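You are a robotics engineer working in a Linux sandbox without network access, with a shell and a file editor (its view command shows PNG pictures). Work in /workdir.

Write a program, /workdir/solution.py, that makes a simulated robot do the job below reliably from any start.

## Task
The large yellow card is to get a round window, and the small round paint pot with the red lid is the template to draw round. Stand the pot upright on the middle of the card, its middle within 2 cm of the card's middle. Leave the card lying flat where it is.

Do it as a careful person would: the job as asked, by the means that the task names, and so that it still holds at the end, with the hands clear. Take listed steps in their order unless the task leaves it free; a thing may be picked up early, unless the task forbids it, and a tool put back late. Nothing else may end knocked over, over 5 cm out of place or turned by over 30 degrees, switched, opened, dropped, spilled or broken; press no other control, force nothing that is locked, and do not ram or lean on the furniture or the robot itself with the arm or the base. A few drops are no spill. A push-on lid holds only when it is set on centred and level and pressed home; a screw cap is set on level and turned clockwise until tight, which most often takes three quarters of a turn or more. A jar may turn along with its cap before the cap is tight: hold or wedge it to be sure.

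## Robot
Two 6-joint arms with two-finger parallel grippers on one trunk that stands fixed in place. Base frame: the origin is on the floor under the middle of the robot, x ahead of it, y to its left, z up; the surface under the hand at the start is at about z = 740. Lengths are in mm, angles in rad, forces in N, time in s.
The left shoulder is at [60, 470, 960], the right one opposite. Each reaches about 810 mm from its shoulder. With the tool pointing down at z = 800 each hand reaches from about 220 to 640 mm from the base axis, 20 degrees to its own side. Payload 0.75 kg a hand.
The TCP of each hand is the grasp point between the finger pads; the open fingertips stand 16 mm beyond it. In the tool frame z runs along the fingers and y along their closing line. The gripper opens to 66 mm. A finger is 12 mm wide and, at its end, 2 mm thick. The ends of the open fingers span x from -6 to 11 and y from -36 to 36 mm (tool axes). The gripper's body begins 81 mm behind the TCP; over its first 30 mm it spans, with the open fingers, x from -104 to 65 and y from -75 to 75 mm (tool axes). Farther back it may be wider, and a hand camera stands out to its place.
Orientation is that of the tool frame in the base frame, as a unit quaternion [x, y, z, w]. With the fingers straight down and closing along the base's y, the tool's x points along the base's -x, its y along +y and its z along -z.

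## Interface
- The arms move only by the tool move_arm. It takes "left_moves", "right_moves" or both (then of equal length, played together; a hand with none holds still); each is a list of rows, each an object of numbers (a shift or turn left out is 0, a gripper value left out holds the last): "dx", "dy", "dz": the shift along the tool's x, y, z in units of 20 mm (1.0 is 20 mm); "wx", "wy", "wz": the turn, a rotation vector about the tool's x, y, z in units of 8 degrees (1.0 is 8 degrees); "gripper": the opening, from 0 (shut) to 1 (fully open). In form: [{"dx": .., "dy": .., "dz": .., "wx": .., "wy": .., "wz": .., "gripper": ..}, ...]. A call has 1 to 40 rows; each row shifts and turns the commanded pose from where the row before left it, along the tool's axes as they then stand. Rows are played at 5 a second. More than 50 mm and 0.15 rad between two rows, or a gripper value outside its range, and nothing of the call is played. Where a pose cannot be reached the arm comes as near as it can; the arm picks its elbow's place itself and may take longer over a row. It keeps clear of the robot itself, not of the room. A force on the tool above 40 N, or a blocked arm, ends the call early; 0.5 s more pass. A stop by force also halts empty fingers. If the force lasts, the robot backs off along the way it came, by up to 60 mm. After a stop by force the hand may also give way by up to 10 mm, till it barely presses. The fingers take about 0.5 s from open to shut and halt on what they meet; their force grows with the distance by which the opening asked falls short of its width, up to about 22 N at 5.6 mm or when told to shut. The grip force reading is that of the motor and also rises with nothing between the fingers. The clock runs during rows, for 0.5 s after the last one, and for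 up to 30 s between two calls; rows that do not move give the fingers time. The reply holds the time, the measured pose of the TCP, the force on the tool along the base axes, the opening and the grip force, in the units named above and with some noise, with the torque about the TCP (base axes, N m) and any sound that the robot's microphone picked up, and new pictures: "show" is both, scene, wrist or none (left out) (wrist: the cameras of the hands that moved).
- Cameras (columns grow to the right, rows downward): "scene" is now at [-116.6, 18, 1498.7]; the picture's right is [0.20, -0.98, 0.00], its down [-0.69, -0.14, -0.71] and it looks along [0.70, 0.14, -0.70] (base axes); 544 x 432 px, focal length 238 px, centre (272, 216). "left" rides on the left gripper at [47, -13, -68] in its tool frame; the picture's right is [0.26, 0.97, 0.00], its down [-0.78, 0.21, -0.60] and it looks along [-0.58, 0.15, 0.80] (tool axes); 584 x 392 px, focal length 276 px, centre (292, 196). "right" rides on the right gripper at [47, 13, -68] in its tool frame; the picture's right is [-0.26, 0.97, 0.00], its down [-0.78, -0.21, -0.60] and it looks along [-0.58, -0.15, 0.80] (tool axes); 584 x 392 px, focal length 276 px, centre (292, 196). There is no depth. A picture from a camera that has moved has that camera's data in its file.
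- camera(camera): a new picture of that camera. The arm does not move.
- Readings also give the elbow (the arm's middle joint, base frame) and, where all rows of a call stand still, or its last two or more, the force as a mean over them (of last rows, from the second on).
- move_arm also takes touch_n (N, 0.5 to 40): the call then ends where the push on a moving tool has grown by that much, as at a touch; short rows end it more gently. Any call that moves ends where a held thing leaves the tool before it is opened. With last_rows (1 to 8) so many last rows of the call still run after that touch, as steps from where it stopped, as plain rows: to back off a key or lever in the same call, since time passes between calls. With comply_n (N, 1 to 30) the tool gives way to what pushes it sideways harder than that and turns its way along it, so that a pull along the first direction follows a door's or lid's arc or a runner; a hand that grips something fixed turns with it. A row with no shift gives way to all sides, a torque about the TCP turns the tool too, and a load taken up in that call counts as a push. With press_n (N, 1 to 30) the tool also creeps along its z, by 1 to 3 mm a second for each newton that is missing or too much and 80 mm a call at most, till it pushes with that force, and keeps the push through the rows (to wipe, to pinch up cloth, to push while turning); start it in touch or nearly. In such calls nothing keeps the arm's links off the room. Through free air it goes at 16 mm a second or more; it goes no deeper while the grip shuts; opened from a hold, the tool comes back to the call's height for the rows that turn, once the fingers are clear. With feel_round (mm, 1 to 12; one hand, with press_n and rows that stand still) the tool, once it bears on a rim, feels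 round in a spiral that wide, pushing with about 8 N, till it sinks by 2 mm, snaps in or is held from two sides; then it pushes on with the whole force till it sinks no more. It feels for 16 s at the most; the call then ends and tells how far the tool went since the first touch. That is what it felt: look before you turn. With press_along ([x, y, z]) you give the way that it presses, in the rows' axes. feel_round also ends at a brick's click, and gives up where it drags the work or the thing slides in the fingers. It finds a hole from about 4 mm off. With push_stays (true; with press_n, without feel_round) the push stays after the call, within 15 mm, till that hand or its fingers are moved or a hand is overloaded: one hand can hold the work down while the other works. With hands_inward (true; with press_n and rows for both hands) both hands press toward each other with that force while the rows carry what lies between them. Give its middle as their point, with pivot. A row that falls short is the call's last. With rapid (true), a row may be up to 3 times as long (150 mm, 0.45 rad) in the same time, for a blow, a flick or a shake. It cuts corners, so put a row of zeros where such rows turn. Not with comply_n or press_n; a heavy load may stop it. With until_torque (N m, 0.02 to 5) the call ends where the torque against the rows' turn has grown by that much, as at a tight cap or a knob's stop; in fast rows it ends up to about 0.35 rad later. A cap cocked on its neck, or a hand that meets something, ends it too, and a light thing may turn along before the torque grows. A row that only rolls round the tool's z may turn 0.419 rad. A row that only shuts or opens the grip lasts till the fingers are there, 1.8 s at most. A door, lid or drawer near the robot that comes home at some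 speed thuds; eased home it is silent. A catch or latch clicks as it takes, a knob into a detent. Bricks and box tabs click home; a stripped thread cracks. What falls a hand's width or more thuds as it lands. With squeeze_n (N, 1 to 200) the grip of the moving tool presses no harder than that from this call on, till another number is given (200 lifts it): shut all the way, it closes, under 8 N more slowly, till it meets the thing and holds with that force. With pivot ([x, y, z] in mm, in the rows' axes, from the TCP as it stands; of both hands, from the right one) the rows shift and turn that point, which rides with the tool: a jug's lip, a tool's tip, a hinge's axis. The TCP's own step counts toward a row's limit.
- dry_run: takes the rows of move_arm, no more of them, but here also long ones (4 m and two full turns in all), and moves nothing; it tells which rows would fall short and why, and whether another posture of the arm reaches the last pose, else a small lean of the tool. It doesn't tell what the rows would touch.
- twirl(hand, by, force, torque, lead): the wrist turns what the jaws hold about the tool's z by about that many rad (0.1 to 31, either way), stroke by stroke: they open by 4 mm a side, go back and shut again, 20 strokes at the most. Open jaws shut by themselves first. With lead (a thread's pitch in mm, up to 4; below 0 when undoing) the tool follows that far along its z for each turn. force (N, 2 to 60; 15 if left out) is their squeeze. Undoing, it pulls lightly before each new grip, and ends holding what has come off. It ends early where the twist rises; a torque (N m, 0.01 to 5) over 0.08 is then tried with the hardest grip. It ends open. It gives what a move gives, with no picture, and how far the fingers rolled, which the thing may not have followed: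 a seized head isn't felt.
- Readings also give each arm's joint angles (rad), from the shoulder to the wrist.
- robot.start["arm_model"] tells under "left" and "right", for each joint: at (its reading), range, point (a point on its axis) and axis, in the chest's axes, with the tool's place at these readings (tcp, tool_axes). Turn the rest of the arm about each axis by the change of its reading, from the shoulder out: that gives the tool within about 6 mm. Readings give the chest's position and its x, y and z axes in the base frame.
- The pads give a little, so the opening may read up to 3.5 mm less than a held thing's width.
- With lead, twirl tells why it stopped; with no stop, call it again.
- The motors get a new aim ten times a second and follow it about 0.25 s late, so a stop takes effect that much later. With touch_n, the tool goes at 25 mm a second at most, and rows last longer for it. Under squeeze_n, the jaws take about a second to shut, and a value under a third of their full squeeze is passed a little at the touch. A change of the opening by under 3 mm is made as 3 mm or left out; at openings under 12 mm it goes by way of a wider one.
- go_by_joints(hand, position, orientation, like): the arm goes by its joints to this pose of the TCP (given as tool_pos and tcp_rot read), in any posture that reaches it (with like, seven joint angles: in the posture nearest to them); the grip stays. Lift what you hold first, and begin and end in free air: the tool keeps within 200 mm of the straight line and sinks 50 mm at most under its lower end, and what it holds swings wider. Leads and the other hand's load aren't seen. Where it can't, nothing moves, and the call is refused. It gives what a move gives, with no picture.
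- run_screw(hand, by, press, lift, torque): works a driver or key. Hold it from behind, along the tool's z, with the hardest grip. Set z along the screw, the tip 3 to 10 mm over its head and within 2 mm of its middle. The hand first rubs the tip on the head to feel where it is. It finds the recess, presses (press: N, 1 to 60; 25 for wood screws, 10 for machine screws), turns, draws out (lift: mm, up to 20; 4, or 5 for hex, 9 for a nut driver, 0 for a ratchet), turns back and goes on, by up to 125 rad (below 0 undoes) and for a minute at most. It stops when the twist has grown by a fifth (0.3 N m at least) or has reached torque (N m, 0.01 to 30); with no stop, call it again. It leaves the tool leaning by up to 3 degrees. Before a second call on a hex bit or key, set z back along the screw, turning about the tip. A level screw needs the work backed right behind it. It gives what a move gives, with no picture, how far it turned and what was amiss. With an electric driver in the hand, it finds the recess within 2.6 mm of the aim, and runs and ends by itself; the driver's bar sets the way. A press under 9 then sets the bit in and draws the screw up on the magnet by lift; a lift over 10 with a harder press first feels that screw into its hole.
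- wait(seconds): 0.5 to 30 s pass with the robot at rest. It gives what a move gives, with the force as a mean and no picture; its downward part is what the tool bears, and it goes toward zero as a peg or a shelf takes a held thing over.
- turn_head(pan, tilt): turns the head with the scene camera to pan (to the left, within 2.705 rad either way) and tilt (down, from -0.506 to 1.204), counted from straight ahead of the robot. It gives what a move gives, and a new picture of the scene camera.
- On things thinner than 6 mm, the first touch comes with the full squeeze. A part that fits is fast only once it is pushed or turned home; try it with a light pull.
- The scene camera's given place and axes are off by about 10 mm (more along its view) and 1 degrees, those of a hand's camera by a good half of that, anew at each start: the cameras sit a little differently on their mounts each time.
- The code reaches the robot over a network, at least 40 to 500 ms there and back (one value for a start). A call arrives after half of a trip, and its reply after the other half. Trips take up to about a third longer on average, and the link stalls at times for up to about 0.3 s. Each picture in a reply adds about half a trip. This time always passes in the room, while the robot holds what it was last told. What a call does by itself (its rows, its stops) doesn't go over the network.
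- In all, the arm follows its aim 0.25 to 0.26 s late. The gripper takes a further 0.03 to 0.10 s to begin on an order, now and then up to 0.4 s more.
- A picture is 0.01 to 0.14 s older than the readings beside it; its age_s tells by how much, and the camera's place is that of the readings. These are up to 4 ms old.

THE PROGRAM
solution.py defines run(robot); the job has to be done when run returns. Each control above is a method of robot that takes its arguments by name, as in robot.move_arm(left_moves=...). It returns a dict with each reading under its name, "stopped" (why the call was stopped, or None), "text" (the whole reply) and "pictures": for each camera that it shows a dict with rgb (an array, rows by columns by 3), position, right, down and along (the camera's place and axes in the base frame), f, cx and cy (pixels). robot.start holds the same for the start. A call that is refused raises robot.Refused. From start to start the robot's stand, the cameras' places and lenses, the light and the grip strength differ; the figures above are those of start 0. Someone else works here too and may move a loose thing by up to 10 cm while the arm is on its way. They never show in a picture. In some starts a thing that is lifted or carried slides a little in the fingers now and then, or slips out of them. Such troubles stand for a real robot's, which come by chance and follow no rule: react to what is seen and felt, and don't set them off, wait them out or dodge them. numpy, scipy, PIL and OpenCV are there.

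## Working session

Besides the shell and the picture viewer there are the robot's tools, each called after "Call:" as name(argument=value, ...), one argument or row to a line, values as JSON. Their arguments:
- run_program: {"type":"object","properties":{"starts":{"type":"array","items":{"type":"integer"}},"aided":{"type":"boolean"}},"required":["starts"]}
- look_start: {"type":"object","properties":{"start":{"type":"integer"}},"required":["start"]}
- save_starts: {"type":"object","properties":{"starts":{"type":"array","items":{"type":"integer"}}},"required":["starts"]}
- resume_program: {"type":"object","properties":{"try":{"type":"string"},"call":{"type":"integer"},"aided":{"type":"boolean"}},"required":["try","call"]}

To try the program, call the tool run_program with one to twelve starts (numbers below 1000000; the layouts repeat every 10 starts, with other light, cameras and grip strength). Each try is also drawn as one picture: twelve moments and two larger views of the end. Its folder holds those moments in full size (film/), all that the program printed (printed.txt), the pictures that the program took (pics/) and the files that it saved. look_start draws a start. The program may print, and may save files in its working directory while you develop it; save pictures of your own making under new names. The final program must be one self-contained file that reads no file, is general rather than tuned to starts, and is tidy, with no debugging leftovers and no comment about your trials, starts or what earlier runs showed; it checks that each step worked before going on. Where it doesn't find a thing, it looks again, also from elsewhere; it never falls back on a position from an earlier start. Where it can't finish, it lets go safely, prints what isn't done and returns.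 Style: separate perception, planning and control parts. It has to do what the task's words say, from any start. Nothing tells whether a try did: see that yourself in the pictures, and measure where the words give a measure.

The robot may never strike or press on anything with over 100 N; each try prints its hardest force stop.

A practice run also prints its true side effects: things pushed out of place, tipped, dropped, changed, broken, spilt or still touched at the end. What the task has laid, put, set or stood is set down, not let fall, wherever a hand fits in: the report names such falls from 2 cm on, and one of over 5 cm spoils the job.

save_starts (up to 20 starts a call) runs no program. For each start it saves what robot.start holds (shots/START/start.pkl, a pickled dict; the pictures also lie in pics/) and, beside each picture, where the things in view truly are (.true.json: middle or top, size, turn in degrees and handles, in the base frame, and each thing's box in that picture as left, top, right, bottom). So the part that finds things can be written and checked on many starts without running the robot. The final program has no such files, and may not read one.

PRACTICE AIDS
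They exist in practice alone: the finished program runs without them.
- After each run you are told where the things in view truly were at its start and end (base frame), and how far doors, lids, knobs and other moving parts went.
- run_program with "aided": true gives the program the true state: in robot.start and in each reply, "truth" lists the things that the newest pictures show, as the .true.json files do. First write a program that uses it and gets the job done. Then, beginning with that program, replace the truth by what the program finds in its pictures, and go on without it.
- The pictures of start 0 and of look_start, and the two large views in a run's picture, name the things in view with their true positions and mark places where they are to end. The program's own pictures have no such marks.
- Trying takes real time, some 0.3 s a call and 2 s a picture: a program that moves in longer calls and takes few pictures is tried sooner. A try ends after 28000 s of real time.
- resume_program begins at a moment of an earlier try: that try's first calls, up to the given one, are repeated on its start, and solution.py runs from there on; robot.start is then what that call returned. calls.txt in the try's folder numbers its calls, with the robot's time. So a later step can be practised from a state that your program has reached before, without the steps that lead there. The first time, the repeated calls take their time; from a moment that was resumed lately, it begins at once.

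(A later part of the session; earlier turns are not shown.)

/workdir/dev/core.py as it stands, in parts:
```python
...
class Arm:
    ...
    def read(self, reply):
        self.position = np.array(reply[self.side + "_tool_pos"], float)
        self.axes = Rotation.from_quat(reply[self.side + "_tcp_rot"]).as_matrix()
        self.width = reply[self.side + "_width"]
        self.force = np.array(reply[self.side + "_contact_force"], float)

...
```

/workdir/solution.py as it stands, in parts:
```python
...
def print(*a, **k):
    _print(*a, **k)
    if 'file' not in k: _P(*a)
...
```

Call:
run_program(
  starts=[1,2,3,5,7,8],
  aided=true,
)

```text
start 1: the program ran to its end; ended at 70 s after 46 calls; force stops 0; side effects: none; picture: runs/022_start1/film.png
truly, at the start (base frame, mm): paint pot middle [380.0, 10.0, 760.0], turned -90.0 degrees; perforated card middle [593.0, 146.0, 744.0], its own corners [[522.0, 249.0, 742.0], [514.0, 50.0, 742.0], [664.0, 44.0, 742.0], [672.0, 243.0, 742.0]], 100% lying open; paint pot lid middle [380.0, 10.0, 776.0], turned -90.0 degrees; paper strip middle [500.0, -114.0, 740.0], its own corners [[402.0, -78.0, 740.0], [595.0, -160.0, 740.0], [599.0, -151.0, 740.0], [406.0, -69.0, 740.0]], 100% lying open; paper folding stick middle [485.0, -225.0, 743.0], turned -4.0 degrees; glue stick cap middle [605.0, -215.0, 816.0], turned -90.0 degrees; glue stick middle [605.0, -215.0, 778.0], turned -90.0 degrees; wooden gift tag middle [465.0, -350.0, 741.0], turned -96.0 degrees; eraser middle [600.0, -290.0, 745.0], turned -22.0 degrees; steel ruler middle [601.0, 321.0, 742.0], turned 179.0 degrees; cutting mat middle [600.0, 150.0, 741.0], turned -90.0 degrees; thanks stamp middle [705.0, -228.0, 768.0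], turned -71.0 degrees; wooden gift tag middle [460.0, -445.0, 741.0], turned -85.0 degrees; wooden plaque middle [590.0, -415.0, 743.0], turned -86.0 degrees; for you stamp middle [728.0, -297.0, 768.0], turned -114.0 degrees; hello stamp middle [684.0, -378.0, 768.0], turned -84.0 degrees
truly, at the end (base frame, mm): paint pot middle [593.0, 146.0, 762.0], turned -68.0 degrees; perforated card middle [594.0, 146.0, 743.0], its own corners [[523.0, 249.0, 742.0], [514.0, 50.0, 742.0], [664.0, 43.0, 742.0], [673.0, 243.0, 742.0]], 100% lying open; wooden gift tag middle [465.0, -350.0, 741.0], turned -96.0 degrees; wooden gift tag middle [460.0, -445.0, 741.0], turned -85.0 degrees; paper folding stick middle [485.0, -225.0, 743.0], turned -4.0 degrees; glue stick cap middle [605.0, -215.0, 816.0], turned -90.0 degrees; perforated card middle [495.0, 585.0, 742.0], its own corners [[417.0, 682.0, 740.0], [424.0, 483.0, 740.0], [573.0, 488.0, 740.0], [566.0, 687.0, 740.0]], 100% lying open; wooden plaque middle [590.0, -415.0, 743.0], turned -86.0 degrees; steel ruler middle [601.0, 321.0, 742.0], turned 179.0 degrees; eraser middle [600.0, -290.0, 745.0], turned -22.0 degrees; glue stick middle [605.0, -215.0, 778.0], turned -90.0 degrees; paper strip middle [500.0, -114.0, 740.0], its own corners [[402.0, -78.0, 740.0], [595.0, -160.0, 740.0], [599.0, -151.0, 740.0], [406.0, -69.0, 740.0]], 100% lying open; paint pot lid middle [593.0, 146.0, 779.0], turned -68.0 degrees
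truly, parts that move: corner rounder button slides from 0 (shut) to 8 (open) mm: -0 at the start, -0 to -0 on the way, -0 at the end; punch drawer slides from 0 (shut) to 92 (open) mm: 0 at the start, 0 to 0 on the way, 0 at the end; embosser lever turns from 0 (shut) to 28 (open) degrees: -0 at the start, -0 to -0 on the way, -0 at the end; circle punch ram slides from 0 (shut) to 4 (open) mm: -0 at the start, -0 to -0 on the way, -0 at the end; circle punch lever turns from 0 (shut) to 24 (open) degrees: -0 at the start, -0 to -0 on the way, -0 at the end; embosser upper die slides from 0 (shut) to 4 (open) mm: -0 at the start, -0 to -0 on the way, -0 at the end
Done: the pot stands upright on the card, 3 mm from its middle.

start 2: the program ran to its end; ended at 140 s after 90 calls; force stops 0; side effects: none; picture: runs/022_start2/film.png
truly, at the start (base frame, mm): paint pot middle [380.0, -40.0, 760.0], turned -90.0 degrees; perforated card middle [593.0, 96.0, 744.0], its own corners [[522.0, 199.0, 742.0], [514.0, 0.0, 742.0], [664.0, -6.0, 742.0], [672.0, 193.0, 742.0]], 100% lying open; paint pot lid middle [380.0, -40.0, 776.0], turned -90.0 degrees; paper strip middle [500.0, -164.0, 740.0], its own corners [[402.0, -128.0, 740.0], [595.0, -210.0, 740.0], [599.0, -201.0, 740.0], [406.0, -119.0, 740.0]], 100% lying open; paper folding stick middle [485.0, -275.0, 743.0], turned -4.0 degrees; glue stick cap middle [605.0, -265.0, 816.0], turned -90.0 degrees; glue stick middle [605.0, -265.0, 778.0], turned -90.0 degrees; cutting mat middle [600.0, 100.0, 741.0], turned -90.0 degrees; steel ruler middle [601.0, 271.0, 742.0], turned 179.0 degrees; wooden gift tag middle [465.0, -400.0, 741.0], turned -96.0 degrees; eraser middle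 [600.0, -340.0, 745.0], turned -22.0 degrees
truly, at the end (base frame, mm): paint pot middle [595.0, 97.0, 762.0], turned -76.0 degrees; perforated card middle [595.0, 95.0, 743.0], its own corners [[524.0, 198.0, 742.0], [517.0, -2.0, 742.0], [666.0, -8.0, 742.0], [674.0, 192.0, 742.0]], 100% lying open; wooden gift tag middle [465.0, -400.0, 741.0], turned -96.0 degrees; wooden gift tag middle [460.0, -495.0, 741.0], turned -85.0 degrees; paper folding stick middle [485.0, -275.0, 743.0], turned -4.0 degrees; perforated card middle [495.0, 535.0, 742.0], its own corners [[417.0, 632.0, 740.0], [424.0, 433.0, 740.0], [573.0, 438.0, 740.0], [566.0, 637.0, 740.0]], 100% lying open; glue stick cap middle [605.0, -265.0, 816.0], turned -90.0 degrees; paper strip middle [500.0, -164.0, 740.0], its own corners [[402.0, -128.0, 740.0], [595.0, -210.0, 740.0], [599.0, -201.0, 740.0], [406.0, -119.0, 740.0]], 100% lying open; glue stick middle [605.0, -265.0, 778.0], turned -90.0 degrees; eraser middle [600.0, -340.0, 745.0], turned -22.0 degrees; wooden plaque middle [590.0, -465.0, 743.0], turned -86.0 degrees; steel ruler middle [601.0, 271.0, 742.0], turned 179.0 degrees
truly, parts that move: corner rounder button slides from 0 (shut) to 8 (open) mm: -0 at the start, -0 to -0 on the way, -0 at the end; embosser upper die slides from 0 (shut) to 4 (open) mm: -0 at the start, -0 to -0 on the way, -0 at the end; embosser lever turns from 0 (shut) to 28 (open) degrees: -0 at the start, -0 to -0 on the way, -0 at the end; punch drawer slides from 0 (shut) to 92 (open) mm: 0 at the start, 0 to 0 on the way, 0 at the end; circle punch ram slides from 0 (shut) to 4 (open) mm: -0 at the start, -0 to -0 on the way, -0 at the end
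Setback: the hand's camera doesn't see the pot standing where it was.
Done: the pot stands upright on the card, 4 mm from its middle.

start 3: the program ran to its end; ended at 103 s after 69 calls; force stops 0; side effects: none; picture: runs/022_start3/film.png
truly, at the start (base frame, mm): paint pot middle [430.0, 10.0, 760.0], turned -90.0 degrees; perforated card middle [643.0, 146.0, 744.0], its own corners [[572.0, 249.0, 742.0], [564.0, 49.0, 742.0], [714.0, 43.0, 742.0], [722.0, 243.0, 742.0]], 100% lying open; paint pot lid middle [430.0, 10.0, 776.0], turned -90.0 degrees; paper strip middle [550.0, -114.0, 740.0], its own corners [[452.0, -78.0, 740.0], [645.0, -160.0, 740.0], [649.0, -151.0, 740.0], [456.0, -69.0, 740.0]], 100% lying open; paper folding stick middle [535.0, -225.0, 743.0], turned -4.0 degrees; glue stick cap middle [655.0, -215.0, 816.0], turned -90.0 degrees; cutting mat middle [650.0, 150.0, 741.0], turned -90.0 degrees; steel ruler middle [651.0, 321.0, 742.0], turned 179.0 degrees; glue stick middle [655.0, -215.0, 778.0], turned -90.0 degrees; wooden gift tag middle [515.0, -350.0, 741.0], turned -96.0 degrees
truly, at the end (base frame, mm): paint pot middle [649.0, 147.0, 762.0], turned -89.0 degrees; perforated card middle [643.0, 146.0, 743.0], its own corners [[572.0, 249.0, 742.0], [564.0, 49.0, 742.0], [714.0, 43.0, 742.0], [722.0, 243.0, 742.0]], 100% lying open; wooden gift tag middle [515.0, -350.0, 741.0], turned -96.0 degrees; wooden gift tag middle [510.0, -445.0, 741.0], turned -85.0 degrees; paper folding stick middle [535.0, -225.0, 743.0], turned -4.0 degrees; perforated card middle [545.0, 585.0, 742.0], its own corners [[467.0, 682.0, 740.0], [474.0, 482.0, 740.0], [624.0, 488.0, 740.0], [617.0, 687.0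, 740.0]], 100% lying open; glue stick cap middle [655.0, -215.0, 816.0], turned -90.0 degrees
truly, parts that move: corner rounder button slides from 0 (shut) to 8 (open) mm: -0 at the start, -0 to -0 on the way, -0 at the end; punch drawer slides from 0 (shut) to 92 (open) mm: 0 at the start, 0 to 0 on the way, 0 at the end; embosser upper die slides from 0 (shut) to 4 (open) mm: -0 at the start, -0 to -0 on the way, -0 at the end; embosser lever turns from 0 (shut) to 28 (open) degrees: -0 at the start, -0 to -0 on the way, -0 at the end; circle punch lever turns from 0 (shut) to 24 (open) degrees: -0 at the start, -0 to -0 on the way, -0 at the end; stapler arm turns from 0 (shut) to 10 (open) degrees: -0 at the start, -0 to -0 on the way, -0 at the end; circle punch ram slides from 0 (shut) to 4 (open) mm: -0 at the start, -0 to -0 on the way, -0 at the end
Setback: the pot isn't in the fingers.
Done: the pot stands upright on the card, 6 mm from its middle.

start 5: the program ran to its end; ended at 139 s after 98 calls; force stops 0; side effects: none; picture: runs/022_start5/film.png
truly, at the start (base frame, mm): paint pot middle [380.0, -40.0, 760.0], turned -90.0 degrees; perforated card middle [593.0, 96.0, 744.0], its own corners [[522.0, 199.0, 742.0], [514.0, 0.0, 742.0], [664.0, -6.0, 742.0], [672.0, 193.0, 742.0]], 100% lying open; paint pot lid middle [380.0, -40.0, 776.0], turned -90.0 degrees; paper strip middle [500.0, -164.0, 740.0], its own corners [[402.0, -128.0, 740.0], [595.0, -210.0, 740.0], [599.0, -201.0, 740.0], [406.0, -119.0, 740.0]], 100% lying open; paper folding stick middle [485.0, -275.0, 743.0], turned -4.0 degrees; glue stick cap middle [605.0, -265.0, 816.0], turned -90.0 degrees; glue stick middle [605.0, -265.0,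 778.0], turned -90.0 degrees; wooden gift tag middle [465.0, -400.0, 741.0], turned -96.0 degrees; eraser middle [600.0, -340.0, 745.0], turned -22.0 degrees; cutting mat middle [600.0, 100.0, 741.0], turned -90.0 degrees; thanks stamp middle [705.0, -278.0, 768.0], turned -71.0 degrees; wooden gift tag middle [460.0, -495.0, 741.0], turned -85.0 degrees; wooden plaque middle [590.0, -465.0, 743.0], turned -86.0 degrees; steel ruler middle [601.0, 271.0, 742.0], turned 179.0 degrees; for you stamp middle [728.0, -347.0, 768.0], turned -114.0 degrees
truly, at the end (base frame, mm): paint pot middle [603.0, 95.0, 762.0], turned -86.0 degrees; perforated card middle [594.0, 96.0, 743.0], its own corners [[523.0, 198.0, 742.0], [515.0, -1.0, 742.0], [665.0, -7.0, 742.0], [672.0, 193.0, 742.0]], 100% lying open; wooden gift tag middle [465.0, -400.0, 741.0], turned -96.0 degrees; paper folding stick middle [485.0, -275.0, 743.0], turned -4.0 degrees; wooden gift tag middle [460.0, -495.0, 741.0], turned -85.0 degrees; perforated card middle [495.0, 535.0, 742.0], its own corners [[417.0, 632.0, 740.0], [424.0, 433.0, 740.0], [573.0, 438.0, 740.0], [566.0, 637.0, 740.0]], 100% lying open; glue stick cap middle [605.0, -265.0, 816.0], turned -90.0 degrees; paper strip middle [500.0, -164.0, 740.0], its own corners [[402.0, -128.0, 740.0], [595.0, -210.0, 740.0], [599.0, -201.0, 740.0], [406.0, -119.0, 740.0]], 100% lying open; glue stick middle [605.0, -265.0, 778.0], turned -90.0 degrees; eraser middle [600.0, -340.0, 745.0], turned -22.0 degrees; wooden plaque middle [590.0, -465.0, 743.0], turned -86.0 degrees; steel ruler middle [601.0, 271.0, 742.0], turned 179.0 degrees
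truly, parts that move: corner rounder button slides from 0 (shut) to 8 (open) mm: -0 at the start, -0 to -0 on the way, -0 at the end; stapler arm turns from 0 (shut) to 10 (open) degrees: -0 at the start, -0 to -0 on the way, -0 at the end; embosser upper die slides from 0 (shut) to 4 (open) mm: -0 at the start, -0 to -0 on the way, -0 at the end; embosser lever turns from 0 (shut) to 28 (open) degrees: -0 at the start, -0 to -0 on the way, -0 at the end; punch drawer slides from 0 (shut) to 92 (open) mm: 0 at the start, 0 to 0 on the way, 0 at the end; circle punch lever turns from 0 (shut) to 24 (open) degrees: -0 at the start, -0 to -0 on the way, -0 at the end; circle punch ram slides from 0 (shut) to 4 (open) mm: -0 at the start, -0 to -0 on the way, -0 at the end
Done: the pot stands upright on the card, 8 mm from its middle.

start 7: the program ran to its end; ended at 135 s after 83 calls; force stops 0; side effects: none; picture: runs/022_start7/film.png
truly, at the start (base frame, mm): paint pot middle [380.0, 10.0, 760.0], turned -90.0 degrees; perforated card middle [593.0, 146.0, 744.0], its own corners [[522.0, 249.0, 742.0], [514.0, 49.0, 742.0], [664.0, 43.0, 742.0], [672.0, 243.0, 742.0]], 100% lying open; paint pot lid middle [380.0, 10.0, 776.0], turned -90.0 degrees; paper strip middle [500.0, -114.0, 740.0], its own corners [[402.0, -78.0, 740.0], [595.0, -160.0, 740.0], [599.0, -151.0, 740.0], [406.0, -69.0, 740.0]], 100% lying open; paper folding stick middle [485.0, -225.0, 743.0], turned -4.0 degrees; glue stick cap middle [605.0, -215.0, 816.0], turned -90.0 degrees; glue stick middle [605.0, -215.0, 778.0], turned -90.0 degrees; wooden gift tag middle [465.0, -350.0, 741.0], turned -96.0 degrees; eraser middle [600.0, -290.0, 745.0],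 turned -22.0 degrees; steel ruler middle [601.0, 321.0, 742.0], turned 179.0 degrees; cutting mat middle [600.0, 150.0, 741.0], turned -90.0 degrees; thanks stamp middle [705.0, -228.0, 768.0], turned -71.0 degrees; wooden gift tag middle [460.0, -445.0, 741.0], turned -85.0 degrees; wooden plaque middle [590.0, -415.0, 743.0], turned -86.0 degrees; perforated card middle [495.0, 585.0, 742.0], its own corners [[417.0, 682.0, 740.0], [424.0, 482.0, 740.0], [574.0, 488.0, 740.0], [567.0, 687.0, 740.0]], 100% lying open; for you stamp middle [728.0, -297.0, 768.0], turned -114.0 degrees
truly, at the end (base frame, mm): paint pot middle [596.0, 145.0, 762.0], turned -71.0 degrees; perforated card middle [593.0, 146.0, 743.0], its own corners [[522.0, 249.0, 742.0], [514.0, 49.0, 742.0], [664.0, 43.0, 742.0], [672.0, 243.0, 742.0]], 100% lying open; wooden gift tag middle [465.0, -350.0, 741.0], turned -96.0 degrees; wooden gift tag middle [460.0, -445.0, 741.0], turned -85.0 degrees; paper folding stick middle [485.0, -225.0, 743.0], turned -4.0 degrees; perforated card middle [495.0, 585.0, 742.0], its own corners [[417.0, 682.0, 740.0], [424.0, 482.0, 740.0], [574.0, 488.0, 740.0], [567.0, 687.0, 740.0]], 100% lying open; glue stick cap middle [605.0, -215.0, 816.0], turned -90.0 degrees; wooden plaque middle [590.0, -415.0, 743.0], turned -86.0 degrees; steel ruler middle [601.0, 321.0, 742.0], turned 179.0 degrees; eraser middle [600.0, -290.0, 745.0], turned -22.0 degrees; glue stick middle [605.0, -215.0, 778.0], turned -90.0 degrees; paper strip middle [501.0, -112.0, 740.0], its own corners [[401.0, -78.0, 740.0], [597.0, -154.0, 740.0], [601.0, -145.0, 740.0], [405.0, -69.0, 740.0]], 100% lying open; green-backed scouring sponge middle [580.0, -575.0, 756.0]; paint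 pot lid middle [596.0, 145.0, 779.0], turned -71.0 degrees
truly, parts that move: red ink pad lid turns from 0 (shut) to 120 (open) degrees: -0 at the start, -0 to -0 on the way, -0 at the end; corner rounder button slides from 0 (shut) to 8 (open) mm: -0 at the start, -0 to -0 on the way, -0 at the end; stapler arm turns from 0 (shut) to 10 (open) degrees: -0 at the start, -0 to -0 on the way, -0 at the end; embosser lever turns from 0 (shut) to 28 (open) degrees: -0 at the start, -0 to -0 on the way, -0 at the end; embosser upper die slides from 0 (shut) to 4 (open) mm: -0 at the start, -0 to -0 on the way, -0 at the end; punch drawer slides from 0 (shut) to 92 (open) mm: 0 at the start, 0 to 0 on the way, 0 at the end; circle punch ram slides from 0 (shut) to 4 (open) mm: -0 at the start, -0 to -0 on the way, -0 at the end
Setback: the hand's camera doesn't see the pot standing where it was.
Done: the pot stands upright on the card, 2 mm from its middle.

start 8: the program ran to its end; ended at 95 s after 63 calls; force stops 0; side effects: none; picture: runs/022_start8/film.png
truly, at the start (base frame, mm): paint pot middle [380.0, -40.0, 760.0], turned -90.0 degrees; perforated card middle [593.0, 96.0, 744.0], its own corners [[522.0, 199.0, 742.0], [514.0, -1.0, 742.0], [664.0, -7.0, 742.0], [672.0, 193.0, 742.0]], 100% lying open; paint pot lid middle [380.0, -40.0, 776.0], turned -90.0 degrees; steel ruler middle [601.0, 271.0, 742.0], turned 179.0 degrees; cutting mat middle [600.0, 100.0, 741.0], turned -90.0 degrees; paper strip middle [500.0, -164.0, 740.0], its own corners [[402.0, -128.0, 740.0], [595.0, -210.0, 740.0], [599.0, -201.0, 740.0], [406.0, -119.0, 740.0]], 100% lying open; paper folding stick middle [485.0, -275.0, 743.0], turned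 -4.0 degrees; glue stick cap middle [605.0, -265.0, 816.0], turned -90.0 degrees; perforated card middle [495.0, 535.0, 742.0], its own corners [[417.0, 632.0, 740.0], [424.0, 432.0, 740.0], [574.0, 438.0, 740.0], [567.0, 637.0, 740.0]], 100% lying open; glue stick middle [605.0, -265.0, 778.0], turned -90.0 degrees; wooden gift tag middle [465.0, -400.0, 741.0], turned -96.0 degrees
truly, at the end (base frame, mm): paint pot middle [594.0, 97.0, 762.0], turned -17.0 degrees; perforated card middle [592.0, 99.0, 743.0], its own corners [[522.0, 202.0, 742.0], [512.0, 2.0, 742.0], [662.0, -5.0, 742.0], [671.0, 195.0, 742.0]], 100% lying open; wooden gift tag middle [465.0, -400.0, 741.0], turned -96.0 degrees; wooden gift tag middle [460.0, -495.0, 741.0], turned -85.0 degrees; paper folding stick middle [485.0, -275.0, 743.0], turned -4.0 degrees; glue stick cap middle [605.0, -265.0, 816.0], turned -90.0 degrees; perforated card middle [495.0, 535.0, 742.0], its own corners [[417.0, 632.0, 740.0], [424.0, 432.0, 740.0], [574.0, 438.0, 740.0], [567.0, 637.0, 740.0]], 100% lying open; paper strip middle [500.0, -164.0, 740.0], its own corners [[402.0, -128.0, 740.0], [595.0, -210.0, 740.0], [599.0, -201.0, 740.0], [406.0, -119.0, 740.0]], 100% lying open; glue stick middle [605.0, -265.0, 778.0], turned -90.0 degrees; eraser middle [600.0, -340.0, 745.0], turned -22.0 degrees; wooden plaque middle [590.0, -465.0, 743.0], turned -86.0 degrees; steel ruler middle [601.0, 271.0, 742.0], turned 179.0 degrees
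truly, parts that move: corner rounder button slides from 0 (shut) to 8 (open) mm: -0 at the start, -0 to -0 on the way, -0 at the end; punch drawer slides from 0 (shut) to 92 (open) mm: 0 at the start, 0 to 0 on the way, 0 at the end; circle punch ram slides from 0 (shut) to 4 (open) mm: -0 at the start, -0 to -0 on the way, -0 at the end; embosser lever turns from 0 (shut) to 28 (open) degrees: -0 at the start, -0 to -0 on the way, -0 at the end; embosser upper die slides from 0 (shut) to 4 (open) mm: -0 at the start, -0 to -0 on the way, -0 at the end
Setback: the pot isn't in the fingers.
Done: the pot stands upright on the card, 2 mm from its middle.
```

```bash
cd /workdir; cp dev/main.py dev/main_v7.py; cp dev/main.py solution.py; awk 'length>120' solution.py; python3 -m pyflakes solution.py 2>&1 | head; python3 - <<'E'
import ast,re
s=open('/workdir/solution.py').read();t=ast.parse(s)
names=[n.name for n in ast.walk(t) if isinstance(n,(ast.FunctionDef,ast.ClassDef))]+[x.id for n in t.body if isinstance(n,ast.Assign) for x in n.targets]
print('unused:',[n for n in names if len(re.findall(r'\b'+n+r'\b',s))<2 and not n.startswith('__')])
E
grep -n -i "truth\|open(\|pickle\|trial\|debug\|todo" solution.py; grep -n "print(" solution.py; md5sum solution.py
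```

```text
python3.13: No module named pyflakes
unused: ['run']
696:                print(f"Setback: {trouble}.")
867:                print(f"Setback while letting go: {setback}.")
872:    print(Job(robot).do())
dc180b7fd08766c09b6a8ce47a80c20f  solution.py
```

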